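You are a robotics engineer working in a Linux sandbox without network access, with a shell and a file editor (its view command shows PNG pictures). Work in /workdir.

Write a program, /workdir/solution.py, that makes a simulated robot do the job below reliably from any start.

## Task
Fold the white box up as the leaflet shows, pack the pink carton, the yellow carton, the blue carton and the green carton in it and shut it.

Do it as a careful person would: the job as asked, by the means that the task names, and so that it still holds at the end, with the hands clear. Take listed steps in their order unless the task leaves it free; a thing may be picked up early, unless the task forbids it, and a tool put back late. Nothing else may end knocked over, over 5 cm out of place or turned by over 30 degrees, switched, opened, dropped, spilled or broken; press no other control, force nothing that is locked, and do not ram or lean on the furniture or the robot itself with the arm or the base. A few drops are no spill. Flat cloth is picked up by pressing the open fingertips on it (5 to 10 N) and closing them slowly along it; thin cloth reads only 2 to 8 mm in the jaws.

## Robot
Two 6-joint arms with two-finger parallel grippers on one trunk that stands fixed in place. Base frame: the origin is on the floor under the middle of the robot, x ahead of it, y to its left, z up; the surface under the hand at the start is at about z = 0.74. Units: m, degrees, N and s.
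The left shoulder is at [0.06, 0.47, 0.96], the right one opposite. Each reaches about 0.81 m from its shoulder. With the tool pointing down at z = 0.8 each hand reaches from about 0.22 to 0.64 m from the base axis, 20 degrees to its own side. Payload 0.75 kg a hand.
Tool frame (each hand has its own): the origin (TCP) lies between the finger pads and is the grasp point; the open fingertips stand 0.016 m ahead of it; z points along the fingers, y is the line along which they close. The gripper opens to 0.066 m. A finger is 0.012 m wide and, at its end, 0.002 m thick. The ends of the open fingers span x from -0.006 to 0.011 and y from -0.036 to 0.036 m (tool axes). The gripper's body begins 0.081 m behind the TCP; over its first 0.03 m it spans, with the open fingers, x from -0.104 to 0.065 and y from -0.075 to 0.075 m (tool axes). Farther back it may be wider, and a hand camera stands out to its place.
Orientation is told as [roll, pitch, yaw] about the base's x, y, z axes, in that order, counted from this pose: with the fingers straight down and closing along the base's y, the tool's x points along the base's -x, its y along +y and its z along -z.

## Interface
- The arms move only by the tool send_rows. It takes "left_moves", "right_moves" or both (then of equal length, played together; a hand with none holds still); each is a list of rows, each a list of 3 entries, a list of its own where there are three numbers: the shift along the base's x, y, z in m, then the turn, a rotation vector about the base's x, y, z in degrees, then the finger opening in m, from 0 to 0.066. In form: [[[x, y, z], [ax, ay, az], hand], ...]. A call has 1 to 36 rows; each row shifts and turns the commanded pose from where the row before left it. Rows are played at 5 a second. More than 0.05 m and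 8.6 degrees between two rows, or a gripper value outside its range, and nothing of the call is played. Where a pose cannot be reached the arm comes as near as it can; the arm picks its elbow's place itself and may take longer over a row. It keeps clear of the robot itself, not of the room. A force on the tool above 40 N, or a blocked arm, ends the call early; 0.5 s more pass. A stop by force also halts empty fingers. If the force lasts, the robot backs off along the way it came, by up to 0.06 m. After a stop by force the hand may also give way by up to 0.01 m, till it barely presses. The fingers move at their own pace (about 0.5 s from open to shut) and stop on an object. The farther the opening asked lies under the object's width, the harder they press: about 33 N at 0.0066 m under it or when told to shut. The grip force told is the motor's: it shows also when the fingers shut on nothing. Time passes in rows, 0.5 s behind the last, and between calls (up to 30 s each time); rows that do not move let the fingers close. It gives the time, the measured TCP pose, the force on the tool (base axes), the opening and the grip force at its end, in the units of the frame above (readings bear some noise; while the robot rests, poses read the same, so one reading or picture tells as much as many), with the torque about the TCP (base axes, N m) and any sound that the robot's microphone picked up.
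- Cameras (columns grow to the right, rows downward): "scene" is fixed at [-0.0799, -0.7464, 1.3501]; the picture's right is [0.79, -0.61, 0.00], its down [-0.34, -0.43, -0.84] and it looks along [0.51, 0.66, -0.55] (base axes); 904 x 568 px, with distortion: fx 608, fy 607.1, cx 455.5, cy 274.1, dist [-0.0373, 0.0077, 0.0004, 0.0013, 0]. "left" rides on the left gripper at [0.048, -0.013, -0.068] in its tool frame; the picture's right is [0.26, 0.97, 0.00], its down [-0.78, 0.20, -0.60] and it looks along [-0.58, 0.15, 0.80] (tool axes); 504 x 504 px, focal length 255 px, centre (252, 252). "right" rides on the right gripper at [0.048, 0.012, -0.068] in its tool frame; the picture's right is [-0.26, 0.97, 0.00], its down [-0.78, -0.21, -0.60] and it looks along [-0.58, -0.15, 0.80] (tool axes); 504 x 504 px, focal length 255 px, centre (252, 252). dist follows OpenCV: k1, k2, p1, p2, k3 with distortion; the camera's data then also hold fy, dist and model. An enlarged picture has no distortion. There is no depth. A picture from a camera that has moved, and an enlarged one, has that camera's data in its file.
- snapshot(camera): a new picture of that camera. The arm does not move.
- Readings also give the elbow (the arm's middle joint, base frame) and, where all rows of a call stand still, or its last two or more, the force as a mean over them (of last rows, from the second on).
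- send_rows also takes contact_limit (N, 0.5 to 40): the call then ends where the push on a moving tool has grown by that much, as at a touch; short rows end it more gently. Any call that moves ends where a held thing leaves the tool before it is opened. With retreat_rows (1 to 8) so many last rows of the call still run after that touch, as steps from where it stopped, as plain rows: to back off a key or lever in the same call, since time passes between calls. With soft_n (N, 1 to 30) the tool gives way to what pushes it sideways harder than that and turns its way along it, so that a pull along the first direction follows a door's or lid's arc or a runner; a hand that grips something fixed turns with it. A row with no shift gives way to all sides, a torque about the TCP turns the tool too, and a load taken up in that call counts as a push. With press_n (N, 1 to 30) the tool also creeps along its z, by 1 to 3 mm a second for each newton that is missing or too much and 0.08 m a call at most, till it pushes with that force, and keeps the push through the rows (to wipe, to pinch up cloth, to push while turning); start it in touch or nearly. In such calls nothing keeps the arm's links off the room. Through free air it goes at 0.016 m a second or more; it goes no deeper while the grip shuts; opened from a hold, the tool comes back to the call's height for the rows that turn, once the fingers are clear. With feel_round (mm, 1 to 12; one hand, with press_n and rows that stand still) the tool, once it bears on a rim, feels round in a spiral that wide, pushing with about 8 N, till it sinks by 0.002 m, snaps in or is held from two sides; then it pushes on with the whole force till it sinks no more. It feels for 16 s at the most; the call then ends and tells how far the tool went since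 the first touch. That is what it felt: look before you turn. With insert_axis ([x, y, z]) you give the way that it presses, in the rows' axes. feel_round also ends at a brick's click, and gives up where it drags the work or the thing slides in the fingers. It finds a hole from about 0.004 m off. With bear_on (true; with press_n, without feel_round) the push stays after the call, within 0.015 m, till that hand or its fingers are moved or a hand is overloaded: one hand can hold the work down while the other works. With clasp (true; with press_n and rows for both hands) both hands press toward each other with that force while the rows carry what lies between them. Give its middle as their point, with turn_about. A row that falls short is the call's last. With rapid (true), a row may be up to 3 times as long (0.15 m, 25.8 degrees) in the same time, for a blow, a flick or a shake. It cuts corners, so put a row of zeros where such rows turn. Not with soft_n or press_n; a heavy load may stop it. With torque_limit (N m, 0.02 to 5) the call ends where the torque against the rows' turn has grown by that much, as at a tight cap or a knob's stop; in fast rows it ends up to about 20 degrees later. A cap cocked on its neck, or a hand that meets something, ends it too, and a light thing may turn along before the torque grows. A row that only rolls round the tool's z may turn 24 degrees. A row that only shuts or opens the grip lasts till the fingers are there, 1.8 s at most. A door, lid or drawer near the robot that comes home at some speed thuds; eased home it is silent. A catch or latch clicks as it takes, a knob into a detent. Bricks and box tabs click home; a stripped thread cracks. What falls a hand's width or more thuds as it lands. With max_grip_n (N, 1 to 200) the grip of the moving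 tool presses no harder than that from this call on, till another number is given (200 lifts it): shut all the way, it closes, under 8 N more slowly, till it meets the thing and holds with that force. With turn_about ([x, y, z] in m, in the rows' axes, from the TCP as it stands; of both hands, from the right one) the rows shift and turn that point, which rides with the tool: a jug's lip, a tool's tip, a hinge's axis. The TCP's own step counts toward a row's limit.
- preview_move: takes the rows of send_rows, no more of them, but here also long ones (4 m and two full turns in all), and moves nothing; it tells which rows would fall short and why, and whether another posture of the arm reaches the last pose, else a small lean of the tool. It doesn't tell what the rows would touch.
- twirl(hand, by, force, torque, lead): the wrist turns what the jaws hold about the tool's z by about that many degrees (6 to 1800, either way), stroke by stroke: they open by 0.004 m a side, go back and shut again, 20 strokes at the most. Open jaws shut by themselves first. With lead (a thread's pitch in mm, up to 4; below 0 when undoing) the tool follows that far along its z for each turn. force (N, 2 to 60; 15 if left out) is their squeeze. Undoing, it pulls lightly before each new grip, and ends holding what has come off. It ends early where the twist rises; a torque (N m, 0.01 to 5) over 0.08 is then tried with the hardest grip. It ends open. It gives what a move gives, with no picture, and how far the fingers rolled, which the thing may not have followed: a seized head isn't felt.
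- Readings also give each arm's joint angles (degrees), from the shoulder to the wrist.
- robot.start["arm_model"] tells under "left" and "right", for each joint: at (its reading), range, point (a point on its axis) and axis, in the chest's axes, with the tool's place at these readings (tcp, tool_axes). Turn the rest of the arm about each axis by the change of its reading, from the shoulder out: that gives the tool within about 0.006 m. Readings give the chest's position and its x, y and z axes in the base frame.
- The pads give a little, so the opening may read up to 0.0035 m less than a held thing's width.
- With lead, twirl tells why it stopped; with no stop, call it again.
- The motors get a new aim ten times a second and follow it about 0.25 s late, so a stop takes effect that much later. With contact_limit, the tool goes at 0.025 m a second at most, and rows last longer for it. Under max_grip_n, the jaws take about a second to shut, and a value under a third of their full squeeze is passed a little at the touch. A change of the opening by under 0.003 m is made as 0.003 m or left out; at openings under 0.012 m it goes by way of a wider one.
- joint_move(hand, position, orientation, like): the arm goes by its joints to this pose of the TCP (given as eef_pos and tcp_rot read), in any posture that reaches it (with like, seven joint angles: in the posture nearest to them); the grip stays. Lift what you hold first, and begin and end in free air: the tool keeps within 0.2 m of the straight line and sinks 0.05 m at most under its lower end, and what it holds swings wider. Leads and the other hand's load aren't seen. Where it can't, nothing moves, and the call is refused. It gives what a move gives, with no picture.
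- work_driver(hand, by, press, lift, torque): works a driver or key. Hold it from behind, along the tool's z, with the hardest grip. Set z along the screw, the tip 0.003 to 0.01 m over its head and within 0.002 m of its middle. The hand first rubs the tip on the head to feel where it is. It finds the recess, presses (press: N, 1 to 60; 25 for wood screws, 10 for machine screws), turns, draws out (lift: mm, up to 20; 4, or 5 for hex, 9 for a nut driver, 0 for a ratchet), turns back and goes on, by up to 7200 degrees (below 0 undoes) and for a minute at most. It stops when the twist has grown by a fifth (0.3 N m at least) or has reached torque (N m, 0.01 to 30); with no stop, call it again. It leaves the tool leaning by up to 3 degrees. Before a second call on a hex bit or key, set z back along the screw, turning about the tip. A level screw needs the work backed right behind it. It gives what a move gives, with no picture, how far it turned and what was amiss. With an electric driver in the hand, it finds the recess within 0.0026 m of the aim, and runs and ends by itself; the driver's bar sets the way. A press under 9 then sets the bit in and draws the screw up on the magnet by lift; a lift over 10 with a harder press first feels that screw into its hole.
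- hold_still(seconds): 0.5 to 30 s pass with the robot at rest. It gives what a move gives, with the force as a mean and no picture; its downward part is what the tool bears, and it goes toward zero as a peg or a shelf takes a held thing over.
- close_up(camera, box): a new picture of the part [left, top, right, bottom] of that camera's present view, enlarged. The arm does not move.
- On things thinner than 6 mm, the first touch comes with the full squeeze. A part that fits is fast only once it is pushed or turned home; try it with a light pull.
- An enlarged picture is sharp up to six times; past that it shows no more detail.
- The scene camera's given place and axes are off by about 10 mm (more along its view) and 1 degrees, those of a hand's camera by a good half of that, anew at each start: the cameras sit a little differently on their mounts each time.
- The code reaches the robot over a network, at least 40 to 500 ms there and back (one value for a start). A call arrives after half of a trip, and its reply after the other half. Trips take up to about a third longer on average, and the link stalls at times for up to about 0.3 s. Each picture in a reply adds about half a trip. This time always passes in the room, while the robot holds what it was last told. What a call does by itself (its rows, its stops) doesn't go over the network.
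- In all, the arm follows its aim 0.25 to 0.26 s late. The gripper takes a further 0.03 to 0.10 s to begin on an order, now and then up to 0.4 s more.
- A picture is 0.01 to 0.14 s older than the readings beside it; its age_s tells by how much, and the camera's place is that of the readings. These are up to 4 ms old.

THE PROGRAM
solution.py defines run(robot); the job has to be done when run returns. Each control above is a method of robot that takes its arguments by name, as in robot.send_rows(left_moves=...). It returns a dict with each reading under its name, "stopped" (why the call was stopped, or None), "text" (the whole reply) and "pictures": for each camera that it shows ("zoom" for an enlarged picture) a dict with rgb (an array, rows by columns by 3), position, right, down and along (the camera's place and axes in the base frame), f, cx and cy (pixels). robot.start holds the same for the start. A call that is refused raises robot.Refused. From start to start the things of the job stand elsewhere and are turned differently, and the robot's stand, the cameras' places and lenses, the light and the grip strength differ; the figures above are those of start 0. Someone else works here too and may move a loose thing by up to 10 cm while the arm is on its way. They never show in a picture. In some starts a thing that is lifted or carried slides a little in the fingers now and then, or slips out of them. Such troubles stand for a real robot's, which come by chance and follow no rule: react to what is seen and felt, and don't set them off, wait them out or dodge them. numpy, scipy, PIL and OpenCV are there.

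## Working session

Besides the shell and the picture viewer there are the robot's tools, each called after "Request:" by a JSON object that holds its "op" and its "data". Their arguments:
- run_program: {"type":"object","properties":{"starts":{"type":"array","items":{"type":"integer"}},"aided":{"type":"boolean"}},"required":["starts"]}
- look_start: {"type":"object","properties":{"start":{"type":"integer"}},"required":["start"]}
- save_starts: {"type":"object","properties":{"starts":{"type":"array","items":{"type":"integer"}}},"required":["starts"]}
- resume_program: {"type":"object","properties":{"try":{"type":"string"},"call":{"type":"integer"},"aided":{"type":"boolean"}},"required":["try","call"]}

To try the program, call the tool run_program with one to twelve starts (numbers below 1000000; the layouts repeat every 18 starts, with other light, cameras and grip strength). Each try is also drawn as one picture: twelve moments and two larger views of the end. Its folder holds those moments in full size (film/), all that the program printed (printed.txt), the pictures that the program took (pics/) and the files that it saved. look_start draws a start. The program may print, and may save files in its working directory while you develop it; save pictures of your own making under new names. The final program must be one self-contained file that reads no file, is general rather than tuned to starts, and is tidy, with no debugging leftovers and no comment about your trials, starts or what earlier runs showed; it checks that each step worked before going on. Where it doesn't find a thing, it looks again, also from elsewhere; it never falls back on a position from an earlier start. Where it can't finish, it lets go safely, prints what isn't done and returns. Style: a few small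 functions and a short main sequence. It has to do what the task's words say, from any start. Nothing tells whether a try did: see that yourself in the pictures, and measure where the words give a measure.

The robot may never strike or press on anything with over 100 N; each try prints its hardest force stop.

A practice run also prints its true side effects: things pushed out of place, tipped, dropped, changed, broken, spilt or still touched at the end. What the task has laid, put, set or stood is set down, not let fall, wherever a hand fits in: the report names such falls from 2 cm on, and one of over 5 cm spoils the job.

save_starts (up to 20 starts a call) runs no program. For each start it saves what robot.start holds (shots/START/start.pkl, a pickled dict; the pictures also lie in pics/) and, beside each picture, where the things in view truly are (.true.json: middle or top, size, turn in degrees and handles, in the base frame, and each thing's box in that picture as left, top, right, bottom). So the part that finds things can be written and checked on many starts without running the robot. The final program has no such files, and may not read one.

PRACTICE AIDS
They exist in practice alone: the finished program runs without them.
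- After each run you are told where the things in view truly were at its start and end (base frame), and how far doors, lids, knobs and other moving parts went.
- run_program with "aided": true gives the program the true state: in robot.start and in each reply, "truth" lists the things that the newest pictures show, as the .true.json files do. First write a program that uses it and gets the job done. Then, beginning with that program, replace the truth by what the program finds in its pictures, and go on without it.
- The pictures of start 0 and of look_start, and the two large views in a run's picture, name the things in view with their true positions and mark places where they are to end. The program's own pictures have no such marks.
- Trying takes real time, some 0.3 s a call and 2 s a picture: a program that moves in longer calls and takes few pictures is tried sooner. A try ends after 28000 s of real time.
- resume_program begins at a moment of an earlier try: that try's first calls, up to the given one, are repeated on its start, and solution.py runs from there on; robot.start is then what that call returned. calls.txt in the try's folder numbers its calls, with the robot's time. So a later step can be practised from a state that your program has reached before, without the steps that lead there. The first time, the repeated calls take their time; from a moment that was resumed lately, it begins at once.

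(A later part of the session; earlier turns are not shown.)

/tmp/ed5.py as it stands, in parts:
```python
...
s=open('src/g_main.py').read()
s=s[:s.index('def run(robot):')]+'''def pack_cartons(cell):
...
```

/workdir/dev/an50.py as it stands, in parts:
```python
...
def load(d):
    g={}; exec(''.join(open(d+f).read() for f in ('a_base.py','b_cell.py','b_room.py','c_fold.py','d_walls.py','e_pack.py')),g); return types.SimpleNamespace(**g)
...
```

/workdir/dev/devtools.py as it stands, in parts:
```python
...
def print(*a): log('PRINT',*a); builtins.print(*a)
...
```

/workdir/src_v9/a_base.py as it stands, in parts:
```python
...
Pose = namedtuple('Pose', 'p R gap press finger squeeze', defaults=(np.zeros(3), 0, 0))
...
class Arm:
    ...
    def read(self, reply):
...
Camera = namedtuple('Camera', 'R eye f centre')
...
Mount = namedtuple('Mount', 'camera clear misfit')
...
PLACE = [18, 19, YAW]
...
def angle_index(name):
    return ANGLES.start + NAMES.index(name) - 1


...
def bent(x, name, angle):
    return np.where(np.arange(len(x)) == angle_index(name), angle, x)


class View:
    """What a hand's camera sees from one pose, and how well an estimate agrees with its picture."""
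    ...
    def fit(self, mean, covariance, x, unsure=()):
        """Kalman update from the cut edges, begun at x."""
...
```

Request:
{"op": "run_program", "data": {"starts": [33,20,22,35,36,41], "aided": true}}

```text
start 33: the program ran to its end; ended at 1367 s after 677 calls; force stops 1, the hardest at 46 N; side effects: none; picture: runs/087_start33/film.png
truly, at the start (base frame, m): white box middle [0.394, -0.181, 0.741], turned -177.0 degrees; pink carton middle [0.581, 0.221, 0.76], turned 115.0 degrees; white box inside top [0.394, -0.183, 0.743], turned -177.0 degrees; yellow carton middle [0.499, 0.244, 0.76], turned 105.0 degrees; blue carton middle [0.454, 0.173, 0.76], turned 108.0 degrees; green carton middle [0.372, 0.195, 0.76], turned 118.0 degrees; order board middle [0.486, 0.212, 0.744], turned 111.0 degrees; white box right front ear middle [0.266, -0.08, 0.741], turned to -0.0 degrees (shut 90.0, open 0.0); white box right side middle [0.271, -0.187, 0.741], turned to 0.0 degrees (shut 90.0, open 0.0); white box front wall middle [0.388, -0.073, 0.741], turned to -0.0 degrees (shut 90.0, open 0.0); white box wall top middle [0.387, -0.043, 0.741], turned to -0.0 degrees (shut 90.0, open 0.0); white box inner wall middle [0.385, -0.014, 0.741], turned to -0.0 degrees (shut 90.0, open 0.0); white box right back ear middle [0.276, -0.295, 0.741], turned to 0.0 degrees (shut 90.0, open 0.0); white box back wall middle [0.399, -0.289, 0.741], turned to -0.0 degrees (shut 90.0, open 0.0); white box left front ear middle [0.511, -0.067, 0.741], turned to -0.0 degrees (shut 90.0, open 0.0); white box left side middle [0.517, -0.175, 0.741], turned to 0.0 degrees (shut 90.0, open 0.0)
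truly, at the end (base frame, m): white box middle [0.329, -0.11, 0.741], turned 179.0 degrees; pink carton middle [0.369, -0.148, 0.754], turned 90.0 degrees; white box inside top [0.329, -0.111, 0.743], turned 179.0 degrees; yellow carton middle [0.289, -0.146, 0.754], turned -90.0 degrees; blue carton middle [0.37, -0.082, 0.754], turned -90.0 degrees; green carton middle [0.289, -0.079, 0.754], turned -91.0 degrees; order board middle [0.486, 0.212, 0.744], turned 111.0 degrees; white box back wall middle [0.329, -0.192, 0.768], turned to 89.1 degrees (shut 90.0, open 0.0); white box right back ear middle [0.261, -0.187, 0.768], turned to 89.6 degrees (shut 90.0, open 0.0); white box left back ear middle [0.396, -0.189, 0.768], turned to 89.6 degrees (shut 90.0, open 0.0); white box lid middle [0.329, -0.115, 0.791], turned to 93.4 degrees (shut 90.0, open 0.0); white box wall top middle [0.33, -0.031, 0.794], turned to 90.8 degrees (shut 90.0, open 0.0); white box right lid wing middle [0.238, -0.112, 0.771], turned to 92.0 degrees (shut 90.0, open 0.0); white box right side middle [0.233, -0.109, 0.768], turned to 89.6 degrees (shut 90.0, open 0.0); white box front wall middle [0.33, -0.028, 0.768], turned to 89.5 degrees (shut 90.0, open 0.0); white box left side middle [0.426, -0.11, 0.768], turned to 89.6 degrees (shut 90.0, open 0.0)
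truly, parts that move: white box right front ear turns from 90 (shut) to 0 (open) degrees: -0 at the start, -16.2 to 153.9 on the way, 89.6 at the end; white box right side turns from 90 (shut) to 0 (open) degrees: 0 at the start, 0 to 142.1 on the way, 89.6 at the end; white box front wall turns from 90 (shut) to 0 (open) degrees: -0 at the start, -2.3 to 93.8 on the way, 89.5 at the end; white box wall top turns from 90 (shut) to 0 (open) degrees: -0 at the start, -0.1 to 91.3 on the way, 90.8 at the end; white box inner wall turns from 90 (shut) to 0 (open) degrees: -0 at the start, -0 to 124.7 on the way, 88.4 at the end; white box right back ear turns from 90 (shut) to 0 (open) degrees: 0 at the start, -16.1 to 156 on the way, 89.6 at the end; white box back wall turns from 90 (shut) to 0 (open) degrees: -0 at the start, -1.6 to 89.8 on the way, 89.1 at the end; white box left front ear turns from 90 (shut) to 0 (open) degrees: -0 at the start, -5.5 to 149.4 on the way, 89.6 at the end
Trying again: the right hand cannot get where it is needed.

start 20: the program ran to its end; ended at 1562 s after 675 calls; force stops 0; side effects: none; picture: runs/087_start20/film.png
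truly, at the start (base frame, m): white box middle [0.368, -0.145, 0.741], turned -179.0 degrees; pink carton middle [0.507, 0.165, 0.76], turned 94.0 degrees; white box inside top [0.368, -0.147, 0.743], turned -179.0 degrees; yellow carton middle [0.438, 0.214, 0.76], turned 84.0 degrees; blue carton middle [0.371, 0.164, 0.76], turned 87.0 degrees; green carton middle [0.302, 0.213, 0.76], turned 97.0 degrees; white box left side middle [0.492, -0.144, 0.741], turned to 0.0 degrees (shut 90.0, open 0.0); white box back wall middle [0.37, -0.253, 0.741], turned to -0.0 degrees (shut 90.0, open 0.0); white box front wall middle [0.367, -0.037, 0.741], turned to -0.0 degrees (shut 90.0, open 0.0); white box wall top middle [0.367, -0.007, 0.741], turned to -0.0 degrees (shut 90.0, open 0.0); white box right side middle [0.245, -0.147, 0.741], turned to 0.0 degrees (shut 90.0, open 0.0); white box left back ear middle [0.493, -0.251, 0.741], turned to 0.0 degrees (shut 90.0, open 0.0); white box left front ear middle [0.49, -0.036, 0.741], turned to -0.0 degrees (shut 90.0, open 0.0); white box inner wall middle [0.366, 0.022, 0.741], turned to -0.0 degrees (shut 90.0, open 0.0); white box right back ear middle [0.247, -0.254, 0.741], turned to 0.0 degrees (shut 90.0, open 0.0); white box right front ear middle [0.244, -0.039, 0.741], turned to -0.0 degrees (shut 90.0, open 0.0)
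truly, at the end (base frame, m): white box middle [0.33, -0.113, 0.741], turned -180.0 degrees; pink carton middle [0.369, -0.15, 0.754], turned 90.0 degrees; white box inside top [0.33, -0.115, 0.743], turned -180.0 degrees; yellow carton middle [0.287, -0.151, 0.754], turned -90.0 degrees; blue carton middle [0.368, -0.084, 0.754], turned -90.0 degrees; green carton middle [0.288, -0.083, 0.754], turned -89.0 degrees; order board middle [0.414, 0.189, 0.744], turned 90.0 degrees; white box back wall middle [0.33, -0.195, 0.768], turned to 89.9 degrees (shut 90.0, open 0.0); white box right back ear middle [0.263, -0.192, 0.768], turned to 89.6 degrees (shut 90.0, open 0.0); white box left back ear middle [0.398, -0.191, 0.768], turned to 89.6 degrees (shut 90.0, open 0.0); white box lid middle [0.33, -0.118, 0.791], turned to 92.6 degrees (shut 90.0, open 0.0); white box right lid wing middle [0.239, -0.117, 0.771], turned to 93.0 degrees (shut 90.0, open 0.0); white box right side middle [0.233, -0.114, 0.768], turned to 89.6 degrees (shut 90.0, open 0.0); white box wall top middle [0.329, -0.035, 0.794], turned to 92.2 degrees (shut 90.0, open 0.0); white box left side middle [0.426, -0.112, 0.768], turned to 89.5 degrees (shut 90.0, open 0.0); white box front wall middle [0.329, -0.031, 0.768], turned to 89.5 degrees (shut 90.0, open 0.0)
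truly, parts that move: white box left side turns from 90 (shut) to 0 (open) degrees: 0 at the start, 0 to 137.9 on the way, 89.5 at the end; white box back wall turns from 90 (shut) to 0 (open) degrees: -0 at the start, -1.6 to 89.9 on the way, 89.9 at the end; white box front wall turns from 90 (shut) to 0 (open) degrees: -0 at the start, -2.6 to 93.8 on the way, 89.5 at the end; white box wall top turns from 90 (shut) to 0 (open) degrees: -0 at the start, -0.1 to 92.5 on the way, 92.2 at the end; white box right side turns from 90 (shut) to 0 (open) degrees: 0 at the start, 0 to 137.6 on the way, 89.6 at the end; white box left back ear turns from 90 (shut) to 0 (open) degrees: 0 at the start, -6.7 to 152.8 on the way, 89.6 at the end; white box left front ear turns from 90 (shut) to 0 (open) degrees: -0 at the start, -6.8 to 146.9 on the way, 89.6 at the end; white box inner wall turns from 90 (shut) to 0 (open) degrees: -0 at the start, -0 to 125.9 on the way, 87 at the end

start 22: the program ran to its end; ended at 1189 s after 633 calls; force stops 0; side effects: none; picture: runs/087_start22/film.png
truly, at the start (base frame, m): white box middle [0.386, -0.185, 0.741], turned 176.0 degrees; pink carton middle [0.522, 0.24, 0.76], turned 136.0 degrees; white box inside top [0.386, -0.187, 0.743], turned 176.0 degrees; yellow carton middle [0.438, 0.232, 0.76], turned 126.0 degrees; blue carton middle [0.421, 0.149, 0.76], turned 129.0 degrees; green carton middle [0.337, 0.14, 0.76], turned 139.0 degrees; white box right side middle [0.263, -0.176, 0.741], turned to 0.0 degrees (shut 90.0, open 0.0); white box right front ear middle [0.271, -0.069, 0.741], turned to -0.0 degrees (shut 90.0, open 0.0); white box front wall middle [0.393, -0.077, 0.741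], turned to -0.0 degrees (shut 90.0, open 0.0); white box wall top middle [0.396, -0.048, 0.741], turned to -0.0 degrees (shut 90.0, open 0.0); order board middle [0.437, 0.197, 0.744], turned 132.0 degrees; white box inner wall middle [0.398, -0.018, 0.741], turned to -0.0 degrees (shut 90.0, open 0.0); white box right back ear middle [0.255, -0.284, 0.741], turned to 0.0 degrees (shut 90.0, open 0.0); white box back wall middle [0.378, -0.293, 0.741], turned to -0.0 degrees (shut 90.0, open 0.0); white box left side middle [0.508, -0.194, 0.741], turned to 0.0 degrees (shut 90.0, open 0.0); white box left front ear middle [0.516, -0.087, 0.741], turned to -0.0 degrees (shut 90.0, open 0.0)
truly, at the end (base frame, m): white box middle [0.327, -0.111, 0.741], turned 179.0 degrees; pink carton middle [0.365, -0.15, 0.754], turned 88.0 degrees; white box inside top [0.327, -0.113, 0.743], turned 179.0 degrees; yellow carton middle [0.285, -0.146, 0.754], turned -92.0 degrees; blue carton middle [0.368, -0.082, 0.754], turned 88.0 degrees; green carton middle [0.289, -0.081, 0.754], turned 88.0 degrees; order board middle [0.437, 0.197, 0.744], turned 132.0 degrees; white box back wall middle [0.325, -0.193, 0.768], turned to 90.0 degrees (shut 90.0, open 0.0); white box right back ear middle [0.258, -0.188, 0.768], turned to 89.6 degrees (shut 90.0, open 0.0); white box left back ear middle [0.393, -0.191, 0.768], turned to 89.6 degrees (shut 90.0, open 0.0); white box lid middle [0.327, -0.116, 0.791], turned to 92.4 degrees (shut 90.0, open 0.0); white box right lid wing middle [0.238, -0.112, 0.771], turned to 97.3 degrees (shut 90.0, open 0.0); white box wall top middle [0.329, -0.033, 0.794], turned to 91.2 degrees (shut 90.0, open 0.0); white box right side middle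 [0.23, -0.109, 0.768], turned to 89.5 degrees (shut 90.0, open 0.0); white box left side middle [0.424, -0.113, 0.768], turned to 89.5 degrees (shut 90.0, open 0.0); white box front wall middle [0.329, -0.03, 0.768], turned to 89.5 degrees (shut 90.0, open 0.0)
truly, parts that move: white box right side turns from 90 (shut) to 0 (open) degrees: 0 at the start, 0 to 139 on the way, 89.5 at the end; white box right front ear turns from 90 (shut) to 0 (open) degrees: -0 at the start, -9 to 153 on the way, 89.6 at the end; white box front wall turns from 90 (shut) to 0 (open) degrees: -0 at the start, -2 to 93.3 on the way, 89.5 at the end; white box wall top turns from 90 (shut) to 0 (open) degrees: -0 at the start, -0.2 to 92 on the way, 91.2 at the end; white box inner wall turns from 90 (shut) to 0 (open) degrees: -0 at the start, -0 to 122.2 on the way, 88 at the end; white box right back ear turns from 90 (shut) to 0 (open) degrees: 0 at the start, -8.9 to 154.6 on the way, 89.6 at the end; white box back wall turns from 90 (shut) to 0 (open) degrees: -0 at the start, -1.2 to 90.2 on the way, 90 at the end; white box left side turns from 90 (shut) to 0 (open) degrees: 0 at the start, 0 to 139.3 on the way, 89.5 at the end

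start 35: the program ran to its end; ended at 1221 s after 632 calls; force stops 0; side effects: none; picture: runs/087_start35/film.png
truly, at the start (base frame, m): white box middle [0.42, -0.116, 0.741], turned 164.0 degrees; pink carton middle [0.524, 0.198, 0.76], turned -60.0 degrees; white box inside top [0.419, -0.117, 0.743], turned 164.0 degrees; yellow carton middle [0.607, 0.183, 0.76], turned -70.0 degrees; blue carton middle [0.646, 0.258, 0.76], turned -67.0 degrees; green carton middle [0.729, 0.243, 0.76], turned -57.0 degrees; white box right side middle [0.302, -0.081, 0.741], turned to -0.0 degrees (shut 90.0, open 0.0); white box right back ear middle [0.272, -0.184, 0.741], turned to 0.0 degrees (shut 90.0, open 0.0); white box right front ear middle [0.332, 0.022, 0.741], turned to -0.0 degrees (shut 90.0, open 0.0); white box back wall middle [0.389, -0.22, 0.741], turned to -0.0 degrees (shut 90.0, open 0.0); white box front wall middle [0.45, -0.012, 0.741], turned to -0.0 degrees (shut 90.0, open 0.0); white box wall top middle [0.459, 0.017, 0.741], turned to -0.0 degrees (shut 90.0, open 0.0); white box inner wall middle [0.467, 0.045, 0.741], turned to -0.0 degrees (shut 90.0, open 0.0); white box left side middle [0.538, -0.15, 0.741], turned to 0.0 degrees (shut 90.0, open 0.0); white box right lid wing middle [0.252, -0.29, 0.741], turned to 0.0 degrees (shut 90.0, open 0.0); white box lid middle [0.36, -0.318, 0.741], turned to -0.0 degrees (shut 90.0, open 0.0)
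truly, at the end (base frame, m): white box middle [0.373, -0.145, 0.741], turned 171.0 degrees; pink carton middle [0.405, -0.185, 0.754], turned -100.0 degrees; white box inside top [0.373, -0.147, 0.743], turned 171.0 degrees; yellow carton middle [0.327, -0.172, 0.754], turned -100.0 degrees; blue carton middle [0.417, -0.121, 0.754], turned -100.0 degrees; green carton middle [0.335, -0.111, 0.754], turned -107.0 degrees; white box back wall middle [0.36, -0.227, 0.768], turned to 87.5 degrees (shut 90.0, open 0.0); white box right back ear middle [0.294, -0.211, 0.768], turned to 89.4 degrees (shut 90.0, open 0.0); white box left back ear middle [0.427, -0.233, 0.768], turned to 89.4 degrees (shut 90.0, open 0.0); white box lid middle [0.372, -0.152, 0.797], turned to 90.5 degrees (shut 90.0, open 0.0); white box right lid wing middle [0.284, -0.133, 0.777], turned to 96.6 degrees (shut 90.0, open 0.0); white box right side middle [0.278, -0.129, 0.768], turned to 89.5 degrees (shut 90.0, open 0.0); white box left side middle [0.469, -0.161, 0.768], turned to 89.5 degrees (shut 90.0, open 0.0); order board middle [0.617, 0.216, 0.744], turned -64.0 degrees; white box wall top middle [0.386, -0.067, 0.794], turned to 90.7 degrees (shut 90.0, open 0.0); white box inner wall middle [0.386, -0.071, 0.768], turned to 88.5 degrees (shut 90.0, open 0.0)
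truly, parts that move: white box right side turns from 90 (shut) to 0 (open) degrees: -0 at the start, -0 to 138.1 on the way, 89.5 at the end; white box right back ear turns from 90 (shut) to 0 (open) degrees: 0 at the start, -7.2 to 155.5 on the way, 89.4 at the end; white box right front ear turns from 90 (shut) to 0 (open) degrees: -0 at the start, -7.2 to 154.7 on the way, 89.6 at the end; white box back wall turns from 90 (shut) to 0 (open) degrees: -0 at the start, -0.8 to 90.4 on the way, 87.5 at the end; white box front wall turns from 90 (shut) to 0 (open) degrees: -0 at the start, -1.3 to 91.7 on the way, 89.5 at the end; white box wall top turns from 90 (shut) to 0 (open) degrees: -0 at the start, -0.1 to 91 on the way, 90.7 at the end; white box inner wall turns from 90 (shut) to 0 (open) degrees: -0 at the start, -0.1 to 123.8 on the way, 88.5 at the end; white box left side turns from 90 (shut) to 0 (open) degrees: 0 at the start, 0 to 138.2 on the way, 89.5 at the end

start 36: the program ran to its end; ended at 1271 s after 647 calls; force stops 0; side effects: none; picture: runs/087_start36/film.png
truly, at the start (base frame, m): white box middle [0.432, -0.2, 0.741], turned 156.0 degrees; pink carton middle [0.404, 0.241, 0.76], turned -72.0 degrees; white box inside top [0.431, -0.201, 0.743], turned 156.0 degrees; yellow carton middle [0.482, 0.21, 0.76], turned -82.0 degrees; blue carton middle [0.535, 0.275, 0.76], turned -79.0 degrees; green carton middle [0.614, 0.244, 0.76], turned -69.0 degrees; white box right front ear middle [0.364, -0.051, 0.741], turned to -0.0 degrees (shut 90.0, open 0.0); white box right side middle [0.32, -0.149, 0.741], turned to 0.0 degrees (shut 90.0, open 0.0); white box front wall middle [0.477, -0.101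, 0.741], turned to -0.0 degrees (shut 90.0, open 0.0); white box wall top middle [0.489, -0.074, 0.741], turned to -0.0 degrees (shut 90.0, open 0.0); white box inner wall middle [0.501, -0.047, 0.741], turned to -0.0 degrees (shut 90.0, open 0.0); white box right back ear middle [0.275, -0.247, 0.741], turned to 0.0 degrees (shut 90.0, open 0.0); white box back wall middle [0.387, -0.298, 0.741], turned to -0.0 degrees (shut 90.0, open 0.0); order board middle [0.499, 0.24, 0.744], turned -76.0 degrees; white box left front ear middle [0.588, -0.153, 0.741], turned to -0.0 degrees (shut 90.0, open 0.0); white box left side middle [0.544, -0.251, 0.741], turned to -0.0 degrees (shut 90.0, open 0.0)
truly, at the end (base frame, m): white box middle [0.377, -0.141, 0.741], turned 172.0 degrees; pink carton middle [0.413, -0.18, 0.754], turned 82.0 degrees; white box inside top [0.377, -0.142, 0.743], turned 172.0 degrees; yellow carton middle [0.332, -0.171, 0.754], turned 82.0 degrees; blue carton middle [0.423, -0.113, 0.754], turned 82.0 degrees; green carton middle [0.343, -0.103, 0.754], turned -99.0 degrees; white box back wall middle [0.366, -0.222, 0.768], turned to 89.2 degrees (shut 90.0, open 0.0); white box right back ear middle [0.3, -0.209, 0.768], turned to 89.6 degrees (shut 90.0, open 0.0); order board middle [0.499, 0.24, 0.744], turned -76.0 degrees; white box left back ear middle [0.433, -0.227, 0.768], turned to 89.6 degrees (shut 90.0, open 0.0); white box lid middle [0.376, -0.146, 0.791], turned to 93.0 degrees (shut 90.0, open 0.0); white box right lid wing middle [0.289, -0.132, 0.771], turned to 99.2 degrees (shut 90.0, open 0.0); white box right side middle [0.281, -0.127, 0.768], turned to 89.5 degrees (shut 90.0, open 0.0); white box left side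 middle [0.473, -0.154, 0.768], turned to 89.5 degrees (shut 90.0, open 0.0); white box wall top middle [0.388, -0.063, 0.795], turned to 90.4 degrees (shut 90.0, open 0.0); white box front wall middle [0.388, -0.06, 0.768], turned to 89.5 degrees (shut 90.0, open 0.0)
truly, parts that move: white box right front ear turns from 90 (shut) to 0 (open) degrees: -0 at the start, -8.8 to 153.4 on the way, 89.6 at the end; white box right side turns from 90 (shut) to 0 (open) degrees: 0 at the start, 0 to 138.9 on the way, 89.5 at the end; white box front wall turns from 90 (shut) to 0 (open) degrees: -0 at the start, -2.8 to 91.5 on the way, 89.5 at the end; white box wall top turns from 90 (shut) to 0 (open) degrees: -0 at the start, -0.2 to 91 on the way, 90.4 at the end; white box inner wall turns from 90 (shut) to 0 (open) degrees: -0 at the start, -0 to 122.3 on the way, 88.9 at the end; white box right back ear turns from 90 (shut) to 0 (open) degrees: 0 at the start, -8.8 to 158.6 on the way, 89.6 at the end; white box back wall turns from 90 (shut) to 0 (open) degrees: -0 at the start, -1.3 to 90.5 on the way, 89.2 at the end; white box left front ear turns from 90 (shut) to 0 (open) degrees: -0 at the start, -7.2 to 152.9 on the way, 90 at the end

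start 41: the program ran to its end; ended at 1540 s after 778 calls; force stops 0; side effects: none; picture: runs/087_start41/film.png
truly, at the start (base frame, m): white box middle [0.459, -0.268, 0.741], turned 19.0 degrees; pink carton middle [0.532, 0.088, 0.76], turned -11.0 degrees; white box inside top [0.458, -0.266, 0.743], turned 19.0 degrees; yellow carton middle [0.597, 0.141, 0.76], turned -21.0 degrees; blue carton middle [0.566, 0.22, 0.76], turned -18.0 degrees; green carton middle [0.632, 0.273, 0.76], turned -8.0 degrees; white box left lid wing middle [0.281, -0.103, 0.741], turned to 0.0 degrees (shut 90.0, open 0.0); white box left back ear middle [0.307, -0.207, 0.741], turned to 0.0 degrees (shut 90.0, open 0.0); white box lid middle [0.389, -0.069, 0.741], turned to 0.0 degrees (shut 90.0, open 0.0); white box back wall middle [0.423, -0.166, 0.741], turned to -0.0 degrees (shut 90.0, open 0.0); white box lid flap middle [0.356, 0.024, 0.741], turned to 0.0 degrees (shut 90.0, open 0.0); white box left side middle [0.343, -0.309, 0.741], turned to 0.0 degrees (shut 90.0, open 0.0); white box right lid wing middle [0.494, -0.028, 0.741], turned to 0.0 degrees (shut 90.0, open 0.0); white box right back ear middle [0.539, -0.125, 0.741], turned to 0.0 degrees (shut 90.0, open 0.0); white box right side middle [0.575, -0.227, 0.741], turned to 0.0 degrees (shut 90.0, open 0.0); white box left front ear middle [0.379, -0.41, 0.741], turned to -0.0 degrees (shut 90.0, open 0.0)
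truly, at the end (base frame, m): white box middle [0.383, -0.135, 0.741], turned 173.0 degrees; pink carton middle [0.418, -0.174, 0.754], turned -97.0 degrees; white box inside top [0.383, -0.137, 0.743], turned 173.0 degrees; yellow carton middle [0.341, -0.165, 0.754], turned -96.0 degrees; blue carton middle [0.424, -0.105, 0.754], turned -96.0 degrees; green carton middle [0.346, -0.098, 0.754], turned -97.0 degrees; white box back wall middle [0.374, -0.217, 0.768], turned to 88.4 degrees (shut 90.0, open 0.0); white box right back ear middle [0.307, -0.205, 0.768], turned to 90.1 degrees (shut 90.0, open 0.0); white box left back ear middle [0.441, -0.221, 0.768], turned to 89.5 degrees (shut 90.0, open 0.0); white box lid middle [0.382, -0.141, 0.791], turned to 93.9 degrees (shut 90.0, open 0.0); white box right lid wing middle [0.294, -0.129, 0.771], turned to 98.4 degrees (shut 90.0, open 0.0); white box right side middle [0.287, -0.124, 0.768], turned to 89.6 degrees (shut 90.0, open 0.0); white box left side middle [0.479, -0.146, 0.768], turned to 89.6 degrees (shut 90.0, open 0.0); order board middle [0.581, 0.171, 0.744], turned -14.0 degrees; white box wall top middle [0.392, -0.057, 0.794], turned to 90.6 degrees (shut 90.0, open 0.0); white box inner wall middle [0.392, -0.061, 0.768], turned to 88.6 degrees (shut 90.0, open 0.0)
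truly, parts that move: white box left lid wing turns from 90 (shut) to 0 (open) degrees: 0 at the start, -0.2 to 164.4 on the way, 97 at the end; white box left back ear turns from 90 (shut) to 0 (open) degrees: 0 at the start, -7.5 to 154.1 on the way, 89.5 at the end; white box lid turns from 90 (shut) to 0 (open) degrees: 0 at the start, -0.7 to 93.9 on the way, 93.9 at the end; white box back wall turns from 90 (shut) to 0 (open) degrees: -0 at the start, -1.5 to 90.5 on the way, 88.4 at the end; white box lid flap turns from 90 (shut) to 0 (open) degrees: 0 at the start, 0 to 130.2 on the way, 85.9 at the end; white box left side turns from 90 (shut) to 0 (open) degrees: 0 at the start, 0 to 138.3 on the way, 89.6 at the end; white box right lid wing turns from 90 (shut) to 0 (open) degrees: 0 at the start, 0 to 167.5 on the way, 98.4 at the end; white box right back ear turns from 90 (shut) to 0 (open) degrees: 0 at the start, -4.5 to 156.6 on the way, 90.1 at the end
Trying again: the right hand cannot get where it is needed.
Trying again: the right hand cannot get where it is needed.
Trying again: the right hand cannot get where it is needed.
Trying again: the right hand cannot get where it is needed.
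```

```bash
cd /workdir; awk '/^SHUT/{p=1} p' runs/087_start35/log.txt | cut -c1-260 | head -24; echo; awk '/^SHUT/{p=1} p' runs/087_start36/log.txt | cut -c1-260 | tail -10 | head -10; ls runs/087_start35/film | tr '\n' ' '; ls runs/087_start35/look*.jpg | tail -2; grep -h "^over (\|^over None" runs/087*/log.txt | cut -c1-70 | sed 's/(array(//; s/np.float64//' | paste - - - 
```

```text
SHUT_LID t1106 
SLIDE_BOX t1106 [360.7 -39.3 188.4] -> [ 370. -140.  172.] 
look94 r t1117 ok 0.83/250 [360.  -39.5 740.5 188.5] err [-3.   3.5] 0 | fw=91 wt=90 iw=91 lf=70 ls=90 lfe=90 lbe=89 llw=98 rs=88 rfe=90 rbe=89 rlw=98 | true fw=89.5 iw=88.3 lbe=87.8 llw=98.4 ls=89.3 rbe=89.2 rfe=89.6 rs=89.4 wt=91.0
look95 r t1128 ok 0.91/233 [ 371.4 -141.1  740.5  171.2] err [-0.6  3.9] 1 | fw=89 wt=89 iw=91 lf=69 ls=88 lfe=90 lbe=89 llw=98 rs=88 rfe=90 rbe=91 rlw=97 | true fw=89.5 iw=88.3 lbe=87.8 ls=89.2 rbe=89.2 rfe=89.6 rs=89.4 wt=90.9
look96 l t1140 ok 0.80/110 [ 370.7 -139.9  740.5  171.5] err [-1.3  5.1] 1 | fw=89 wt=89 iw=91 lf=69 ls=88 lfe=90 lbe=89 llw=98 rs=88 rfe=90 rbe=91 rlw=97 | true fw=89.5 iw=88.3 llw=98.4 ls=89.2 lf=70.3 rbe=89.2 rlw=97.4 rs=89.4 wt=90.9
pin [-1.1  0.4 15.4] [-3.5 -0.1 -1. ]
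look97 r t1145 ok 0.85/47 [ 372.5 -139.8  740.5  171.1] err [0.5 5.2] 1 | fw=89 wt=89 iw=91 lf=69 ls=88 lfe=90 lbe=89 llw=98 rs=88 rfe=90 rbe=91 rlw=97 | true fw=89.5 iw=88.3 llw=98.4 ls=89.3 lf=70.3 rbe=89.2 rlw=97.4 rs=89.4 wt=90.9
lifted t1153 o [-116.3  179.6] i [-118.2  180.8] l 33 F [-3  1 -2] g 2/10 fw=89.6 iw=88.3 llw=98.4 ls=89.3 l=13.8 lf=69.2 rbe=89.2 rlw=97.4 rs=89.4 wt=90.9 [ 373 -145  742] 171.0
let go t1160 o [-178.8  130.1] i [-215.1  129.1] l -2 F [ 0  0 -2] g 36/0 fw=89.5 iw=88.3 llw=98.4 ls=89.3 l=-0.7 lf=69.8 rbe=89.2 rlw=97.4 rs=89.4 wt=90.9 [ 373 -145  741] 170.0
raised t1172 o [ -5.1 159.8] i [ -5.1 159.8] l -43 F [-3  2  1] g 0/19 bw=83.4 fw=89.5 iw=88.3 lbe=89.2 llw=98.4 l=10.2 lf=69.7 rlw=97.4 rs=89.4 wt=90.9 [ 373 -145  742] 170.0
over   t1178 o [ 87.6 115.9] i [ 87.6 115.9] l -55 F [-2  2  1] g 0/19 fw=89.5 iw=88.3 lbe=90.0 llw=98.4 ls=89.3 l=55.8 lf=69.7 rlw=97.4 rs=89.4 wt=90.9 [ 373 -145  742] 171.0
h31/100 t1186 o [140.8 108.8] i [ 87.2 111.6] l 3 F [-2  2  1] g 54/0 fw=89.5 iw=88.3 lbe=89.3 llw=98.4 ls=89.3 l=62.9 lf=93.4 rlw=97.3 rs=89.4 wt=90.9 [ 373 -145  741] 171.0
h12/112 t1192 o [142.7  58.3] i [88.5 77. ] l 19 F [-3  3  2] g 57/1 fw=89.5 iw=88.3 lbe=89.4 llw=97.6 ls=89.3 l=80.5 lf=110.1 rlw=96.6 rs=89.4 wt=90.9 [ 373 -145  741] 171.0
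shut   t1196 o [155.   70.9] i [91.2 54.6] l -14 F [-1 -1  3] g 66/0 fw=89.5 iw=88.3 lbe=90.0 llw=97.6 ls=89.4 l=91.1 lf=89.2 rlw=96.6 rs=89.4 wt=90.9 [ 373 -145  741] 171.0
look99 r t1218 ok 0.90/190 [ 372.7 -142.6  740.5  171.5] err [-0.3  2.4] 0 | fw=89 wt=89 iw=91 bw=89 l=93 lf=88 ls=90 lfe=90 lbe=89 llw=94 rs=92 rfe=90 rbe=91 rlw=94 | true bw=87.5 fw=89.5 iw=88.5 lbe=89.4 l=90.5 lf=89.0 rbe=89.4 rlw=96.6 rs=89.5 wt=90.7
ajar 129.4253500968233 164.72923460054514

look104 r t1197 ok 0.66/57 [ 370.9 -141.5  740.4  171.6] err [-5.1 -2.5] -0 | fw=89 wt=89 iw=91 lf=66 ls=88 lfe=90 lbe=88 llw=90 rs=88 rfe=90 rbe=89 rlw=99 | true fw=90.5 lbe=87.8 llw=91.1 ls=89.3 lf=69.3 rbe=89.3 rlw=100.3 rs=89.4 wt=90.5
lifted t1206 o [-116.6  180.7] i [-118.7  181.9] l 30 F [-2  1 -1] g 2/10 bw=40.2 fw=90.5 llw=91.1 ls=89.3 l=13.5 lf=66.5 rbe=89.3 rlw=100.3 rs=89.4 wt=90.5 [ 377 -139  742] 172.0
let go t1212 o [-182.   130.6] i [-218.2  127.8] l -5 F [ 0  0 -2] g 36/0 bw=12.7 fw=90.2 llw=91.1 ls=89.3 l=-0.7 lf=66.9 rbe=89.3 rlw=100.3 rs=89.4 wt=90.5 [ 377 -140  741] 172.0
raised t1224 o [ -3.9 161.7] i [ -3.9 161.7] l -43 F [-2  2  1] g 0/22 bw=83.4 fw=90.4 lbe=89.2 llw=91.1 l=10.3 lf=66.9 rbe=89.3 rlw=100.3 rs=89.4 wt=90.5 [ 377 -140  742] 172.0
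over   t1230 o [ 88.3 117.1] i [ 88.3 117.1] l -55 F [-3  2  2] g 0/23 bw=90.5 fw=90.4 lbe=90.0 llw=91.1 ls=89.3 l=55.1 lf=66.9 rlw=100.2 rs=89.4 wt=90.5 [ 377 -140  741] 172.0
h31/100 t1238 o [141.5 109.8] i [ 87.  112.6] l 3 F [-2  2  0] g 55/0 bw=84.4 fw=90.4 lbe=89.2 llw=91.1 ls=89.3 l=64.8 lf=89.5 rlw=100.2 rs=89.4 wt=90.5 [ 377 -140  741] 172.0
h12/112 t1244 o [142.5  57.4] i [89.8 75.8] l 19 F [-2  2  2] g 56/1 bw=86.6 fw=90.4 lbe=89.4 llw=90.3 ls=89.3 l=81.0 lf=112.3 rlw=99.2 rs=89.4 wt=90.5 [ 377 -140  741] 172.0
shut   t1248 o [155.1  70. ] i [91.1 53.8] l -14 F [0 0 2] g 66/0 bw=89.4 fw=90.2 lbe=89.8 llw=90.3 ls=89.4 l=92.1 lf=88.1 rlw=99.2 rs=89.4 wt=90.4 [ 377 -140  741] 172.0
look106 r t1268 ok 0.77/219 [ 374.2 -142.7  740.4  172. ] err [-2.8 -1.7] -0 | fw=90 wt=89 iw=91 bw=89 l=93 lf=88 ls=92 lfe=90 lbe=88 llw=94 rs=91 rfe=90 rbe=89 rlw=94 | true bw=89.2 fw=89.5 iw=88.9 lbe=89.6 l=93.0 lf=87.0 rbe=89.6 rlw=99.2 rs=89.5 wt=90.4
ajar 115.87207993264458 168.57298331517205
00_0s.png 01_87s.png 02_185s.png 03_359s.png 04_597s.png 05_665s.png 06_759s.png 07_1025s.png 08_1093s.png 09_1160s.png 10_1186s.png 11_1221s.png runs/087_start35/look097.jpg
runs/087_start35/look099.jpg
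over [-0.2, -0.8,  0. ]), (0.49102117608059637))	over [-1.1,  0.6,  0. ]), (0.20692126494158825))	over [-2. ,  2.4,  0. ]), (0.41252624085495077))
over [-1.7,  1.7,  0. ]), (0.3600563564341016))	over [ 1.5, -0.6,  0. ]), (1.1787860024023278))	over [-3.3,  2.1,  0. ]), (0.39399888813497186))
over [ 0.6, -0.4,  0. ]), (0.49114615492642577))	over [2., 0., 0.]), (0.5012665576600381))	over [-0.5, -0.6,  0. ]), (0.7019068142834363))
over [-2.,  1.,  0.]), (1.2300798452802055))	over [-3.6,  2. ,  0. ]), (0.2736494823632328))	over [-2.6,  1.6,  0. ]), (0.3128287697729468))
over [ 0. , -0.5,  0. ]), (1.106024026931441))	over [-1.9, -0.9,  0. ]), (0.6630317052877118))	over [-0.7, -2.7,  0. ]), (1.1657837069159165))
over [-0.5, -2.1,  0. ]), (1.2699758197603925))	over [-2.5,  3.5,  0. ]), (1.3943855316727674))	over [-1.9,  3.9,  0. ]), (0.8989200843077398))
over [-93.9, -10.3,   0. ]), (1.8511900832138803))	over [-3.,  1.,  0.]), (1.0209457325719251))	over [-1.8, -1.7,  0. ]), (0.7631196229434906))
over [0.5, 0.2, 0. ]), (0.3738617080190273))	over [-0.5,  0.5,  0. ]), (0.4278787175919294))	over [-1.2,  0.2,  0. ]), (0.5606598147838412))
over [-0.1,  0.5,  0. ]), (0.4752246508381656))	over [ 0.8, -0.3,  0. ]), (0.3555884388371664))	
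```

```bash
cd /workdir && export OMP_NUM_THREADS=1 && python3 - <<'EOF'
import cv2,numpy as np,pickle
a=[]
for d,n in (('087_start35',99),('087_start36',106)):
    L=pickle.load(open(f'runs/{d}/look{n:03d}.pkl','rb')); im=cv2.imdecode(L['png'],1)[...,::-1]
    f=cv2.imread(sorted(__import__('glob').glob(f'runs/{d}/film/*'))[-1]); print(f.shape)
    h,w=f.shape[:2]; c=cv2.resize(f[int(h*.35):int(h*.75),int(w*.42):int(w*.72)],(600,504),interpolation=cv2.INTER_CUBIC)
    a.append(np.hstack([im,cv2.imread(f'runs/{d}/look{n:03d}.jpg'),c]))
cv2.imwrite('pics/s.png',np.vstack(a))
EOF
```

```text
(400, 640, 3)
(400, 640, 3)
```

View /workdir/pics/s.png

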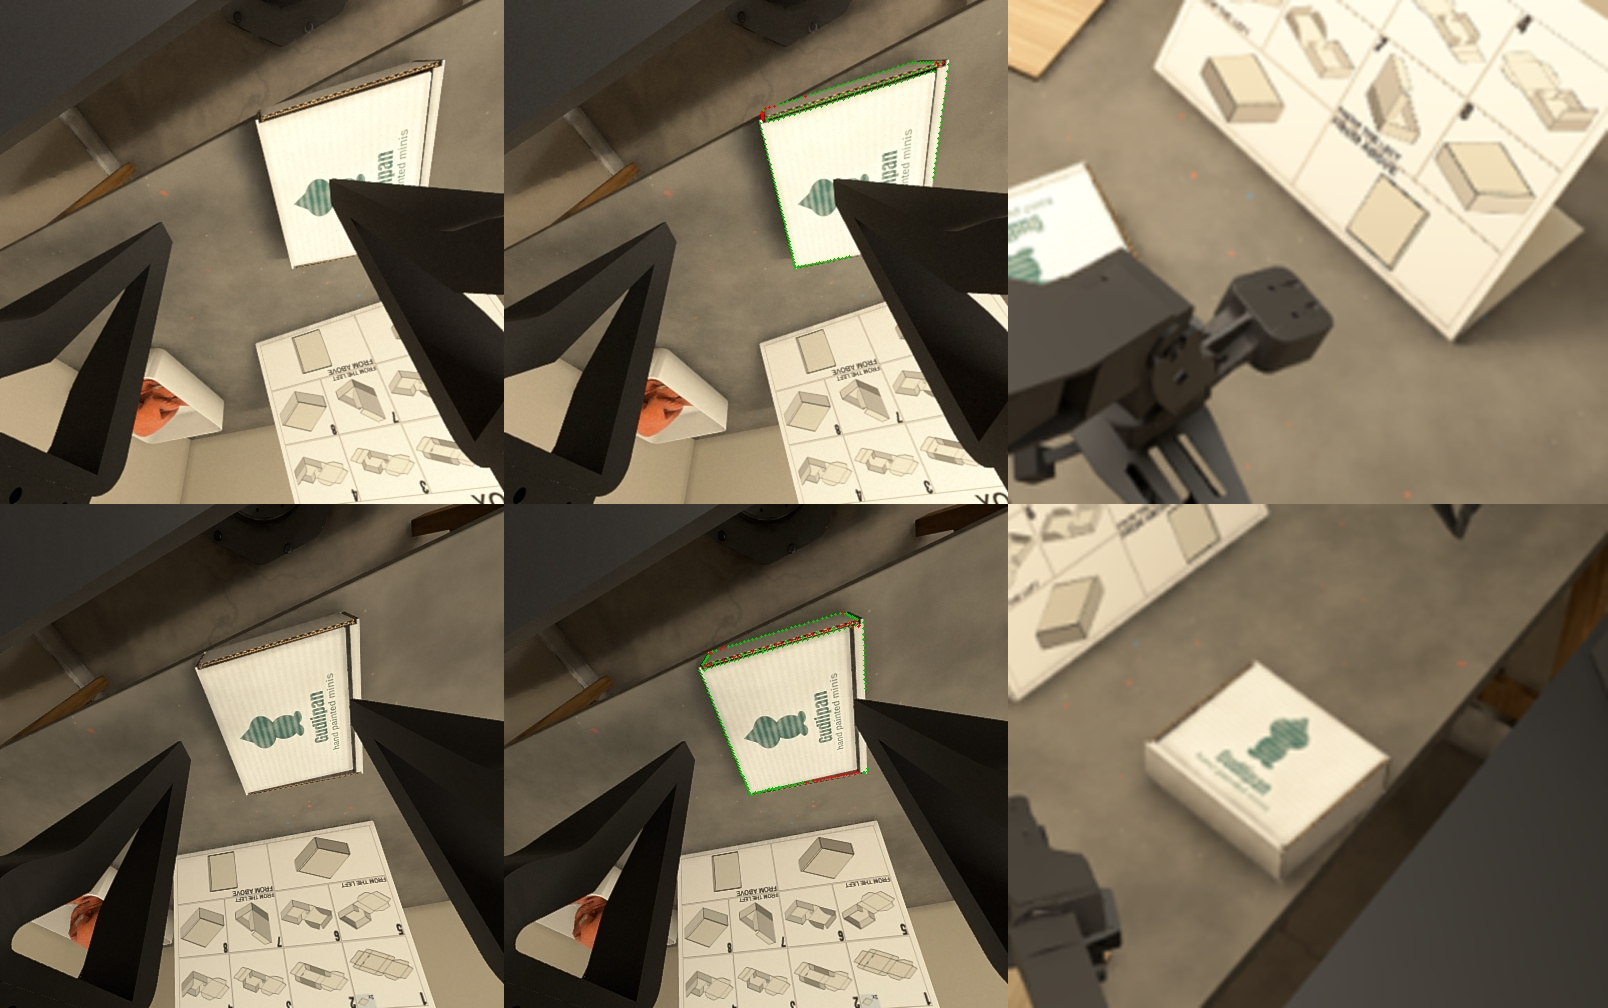

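```bash
cd /workdir && for d in runs/08[467]_*; do echo -n "${d:5} "; grep "^shut" $d/log.txt | tail -1 | sed -E 's/.* i (\[[^]]*\]).* F (\[[^]]*\]) g [^ ]* (bw=[0-9.]*)?.* (l=[0-9.]*).*/\1 \2 \3 \4/' | tr '\n' ' '; grep "^look" $d/log.txt | tail -1 | sed -E 's/.*(\[ *[0-9. -]*\]) err.*true (bw=[0-9.]*)?.* (l=[0-9.]*).*/\1 end \2 \3/' | cut -c1-70; done; python3 dev/ev.py 087 | grep -A1 "start41\|start33\|start20" | cut -c1-1900
```

```text
084_start18 [91.3 52.5] [-2  0  3] bw=89.6 l=92.6 [ 373.1 -138.7  741.   173.7] end bw=89.3 l=93.1
084_start23 [92.8 54.3] [ 0 -1  3]  l=91.3 [ 370.6 -128.4  740.2  173. ] end bw=89.8 l=92.5
084_start24 [90.9 54.8] [ 0 -1  3] bw=90.3 l=90.6 [ 341.9 -109.7  740.6  180.4] end bw=90.0 l=91.9
084_start25 [89.9 54.7] [ 1 -1  2]  l=93.1 [ 333.2 -112.4  740.   180.6] end bw=88.0 l=94.4
084_start29 [91.4 53.5] [-1  0  2] bw=89.6 l=92.1 [ 334.9 -115.   740.3  180.9] end bw=89.6 l=92.7
084_start30 [90.4 54.3] [-1  0  3]  l=92.3 [ 354.4 -133.8  740.   179.9] end bw=89.2 l=93.2
086_start19 [91.4 53.9] [-1 -1  2] bw=88.9 l=92.6 [ 329.3 -118.3  740.2  178.5] end bw=88.8 l=93.5
086_start27 [90.7 53.7] [0 0 4] bw=88.8 l=92.8 [ 332.6 -112.2  740.6  180.5] end bw=87.7 l=93.7
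086_start33 [90.  53.8] [-1  0  3]  l=92.4 [ 330.8 -101.2  739.3  178.8] end bw=89.4 l=93.0
086_start46 [91.5 53.9] [-1  1  3]  l=92.2 [ 331.  -114.7  741.   179.5] end bw=89.5 l=92.9
086_start50 [91.7 54.6] [-1 -1  2]  l=91.5 [ 333.7 -114.9  740.5  180.1] end bw=89.6 l=92.6
086_start52 [90.7 54.8] [ 0 -2  3] bw=88.3 l=92.7 [ 382.4 -160.4  739.8  172.8] end bw=88.3 l=93.8
087_start20 [90.8 53.7] [ 0 -1  3]  l=92.1 [ 331.8 -115.3  740.   180.7] end bw=89.9 l=92.6
087_start22 [91.4 53.7] [ 1 -1  2]  l=91.8 [ 331.7 -109.7  740.5  179.2] end bw=90.0 l=92.4
087_start33 [90.5 52.9] [0 0 3]  l=92.8 [ 332.4 -111.2  739.4  179.6] end bw=89.1 l=93.4
087_start35 [91.2 54.6] [-1 -1  3]  l=91.1 [ 372.7 -142.6  740.5  171.5] end bw=87.5 l=90.5
087_start36 [91.1 53.8] [0 0 2] bw=89.4 l=92.1 [ 374.2 -142.7  740.4  172. ] end bw=89.2 l=93.0
087_start41 [90.3 53. ] [-1  0  2]  l=93.4 [ 383.9 -140.9  740.1  172.8] end bw=88.4 l=93.9
===== 087_start20
| ls@70 p (held) =22 p =44 (held) sw131 =75 sw140 =80 | rs@192 S[400,-150,172] p =2 p =2 S[410,-120,172] p =25 sw82 =43 sw142 =80 | lfe@399 S[340,-190,172] =87 | rfe@469 S[360,-150,164] =89 | lbe@534 =89 | rbe@581 S[390,-180,180] =88 | iw@652 p =22(true 16) p =35 sw125 =68 | RAISE@740 S[320,-110,180] =41 | LOCK_@813 S[330,-90,188] (held) (held) (held) (held) (held) =91 click, click iw=88.7 wt=91.8 | llw@982 p =29 sw160 =84 sw173 =99 | rlw@1093 S[330,-90,196] p =14 p =34 (held) sw138 =78 sw158 =93 | lf@1229 p =28 sw126 =70 | PACKp@1293 | PACKy@1328 | PACKb@1362 | PACKg@1395 | SHUT_@1428 S[330,-110,180]
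--
===== 087_start33
| ls@65 p =23 (held) p =35 sw142 =76 sw139 =79 | rs@173 S[400,-170,188] p =24 p =40 
--
===== 087_start41
| rs@64 p =0 
```

```bash
cd /workdir && export OMP_NUM_THREADS=1 OPENBLAS_NUM_THREADS=1 && cat > dev/an53.py <<'EOF'
import sys,pickle,cv2,numpy as np,glob,os
exec(''.join(open('/workdir/src/'+f).read() for f in ('a_base.py','b_cell.py')))
np.set_printoptions(precision=1,suppress=True,linewidth=200)
for d in sorted(glob.glob('runs/08[467]_start*')):
    L=pickle.load(open(sorted(glob.glob(d+'/look*.pkl'))[-1],'rb'))
    m=Mount(Camera(*L['mount'][0]),np.unpackbits(L['mount'][1]).reshape(504,504)>0,0)
    v=View('right',L['q'],m,L['after'],Pose(*L['other']),{'rgb':cv2.imdecode(L['png'],1)})
    cov=L['cov'].copy(); out=[]
    for i in PLACE: cov[i,i]+=4
    for n in ('lid','back wall'):
        i=angle_index(n); cov[i]=0; cov[:,i]=0; cov[i,i]=.3
    for a in (93.4,91,89,86,82,76):
        x=bent(bent(L['after'],'lid',a),'back wall',89); f=v.fit(x,cov,x); out.append(f.score)
    print(d[5:],np.array(out)-out[0])
EOF
python3 dev/an53.py; python3 dev/ev.py 087 | awk '/start41|start33/{p=1} /start20|start22|start35|start36/{p=0} p' | cut -c1-420 | head -24
```

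```text
084_start18 [  0.   -2.9 -59.4 -64.  -67.3 -67.2]
084_start23 [  0.   -1.2 -40.9 -55.6 -62.  -46.6]
084_start24 [  0.  -30.1 -66.9 -69.4 -70.2 -57.2]
084_start25 [  0.    1.  -50.4 -53.8 -60.2 -44.3]
084_start29 [  0.   38.5 -53.7 -62.5 -54.9 -47.8]
084_start30 [  0.   -0.4 -53.3 -59.2 -60.2 -49.2]
086_start19 [  0.  -36.7 -34.5 -48.2 -50.5 -77.5]
086_start27 [  0.    9.5 -67.9 -71.5 -68.6 -53. ]
086_start33 [  0.   -6.4 -52.2 -59.9 -60.6 -48.2]
086_start46 [  0.  -23.4 -43.6 -48.9 -50.  -65.3]
086_start50 [  0.   20.9 -50.7 -56.9 -61.8 -49.3]
086_start52 [  0.   19.9  -5.7 -13.3 -17.8 -48. ]
087_start20 [  0.   -8.9 -48.1 -55.3 -57.6 -48.8]
087_start22 [  0.   -4.8 -60.4 -65.4 -64.  -51.9]
087_start33 [  0.    3.9   0.3  -6.5  -8.3 -36. ]
087_start35 [  0.   -9.6 -20.9 -40.6 -37.5 -63.6]
087_start36 [  0.    4.6 -49.9 -56.5 -61.1 -48.7]
087_start41 [  0.   -7.4 -45.2 -51.9 -54.2 -42.9]
===== 087_start33
| ls@65 p =23 (held) p =35 sw142 =76 sw139 =79 | rs@173 S[400,-170,188] p =24 p =40 
  STOP t259 stopped in row 1 (right hand): the force on the tool passed its limit at 46 [] r [ 322. -181.9 747.7] [1.4 0.7 1.7]
 
  PRINT Trying again: the right hand cannot get where it is needed.
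 sw145 =84 | lfe@301 S[360,-210,156] =88 | rfe@363 S[350,-170,164] =88 | lbe@418 =89 | rbe@462 S[410,-150,172] =89 | iw@524 S[350,-180,172] p =21(true 16) p =33 sw126 =70 | RAISE@616 S[320,-130,188] =41 | LOCK_@680 S[340,-90,196] (held) (held) =91 click, click iw=89.0 wt=91.3 | llw@782 p =18 p =24 p =30 (held) sw146 =70 sw163 =91 sw172 =100 | rlw@942 p =18 p =40 (held) sw134 =85 sw160 =93 | lf@1048 p (held) =28 sw78 
===== 087_start41
| rs@64 p =0 
  STOP t103 ["row 15 (row 15: the arm can't take that pose from this posture; short by 0.003 m and 2.0 degrees)"] r [ 545.2 -177.6 760. ] [ 7.5 5.8 17.8]
 
  PRINT Trying again: the right hand cannot get where it is needed.
 (held) p =34 sw127 =71 sw145 =79 S[420,-290,587] S[420,-290,968] S[410,-290,1357] S[380,-170,1748] | ls@274 (held) p =17 p =37 (held) sw92 =72 sw141 =80 | lfe@381 S[360,-210,164] =88 | rfe@441 S[440,-170,204] =90 | lbe@498 S[370,-170,172] =90 | rbe@558 S[370,-170,196] =90 | iw@619 p =21(true 15) p =33(true 28) sw130 =68 | RAISE@694 S[360,-120,196] =42 | LOCK_@759 S[410,-70,204] TIGHT 0 4 12 (held) (held) click, clic
  STOP t901 ["row 13 (row 13: the arm can't take that pose from this posture; short by 0.003 m and 2.0 degrees)"] r [ 541.6 -292.5 756.8] [ 0.3 0.4 19.3]
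 
  PRINT Trying again: the right hand cannot get where it is needed.
 p =18 
  STOP t949 ["row 13 (row 13: the arm can't take that pose from this posture; short by 0.003 m and 2.0 degrees)"] r [ 531.6 -294.8 756.8] [ 5.6 3.4 16.5]
 
  PRINT Trying again: the right hand cannot get where it is needed.
 S[370,-90,188] (held) sw129 
  STOP t998 ["row 6 (row 6: the arm can't take that pose from this posture; short by 0.005 m and 2.0 degrees)"] r [ 489.8 -302. 750.9] [ 0.2 -0.5 10.5]
 
  PRINT Trying again: the right hand cannot get where it is needed.
 sw163 =92 sw170 =97 | rlw@1066 S[370,-120,188] p =1 (held) p =22 p (held) =42 S[400,-120,188] sw160 =88 sw170 =98 | lf@1219 p =2 p =27 sw127 =71 | PACKp@1294 S[360,-50,196] | PACKy@1344 | PACKb@1366 | PACKg@1388 (held) | SHUT_@1427 S[380,-140,172]
```

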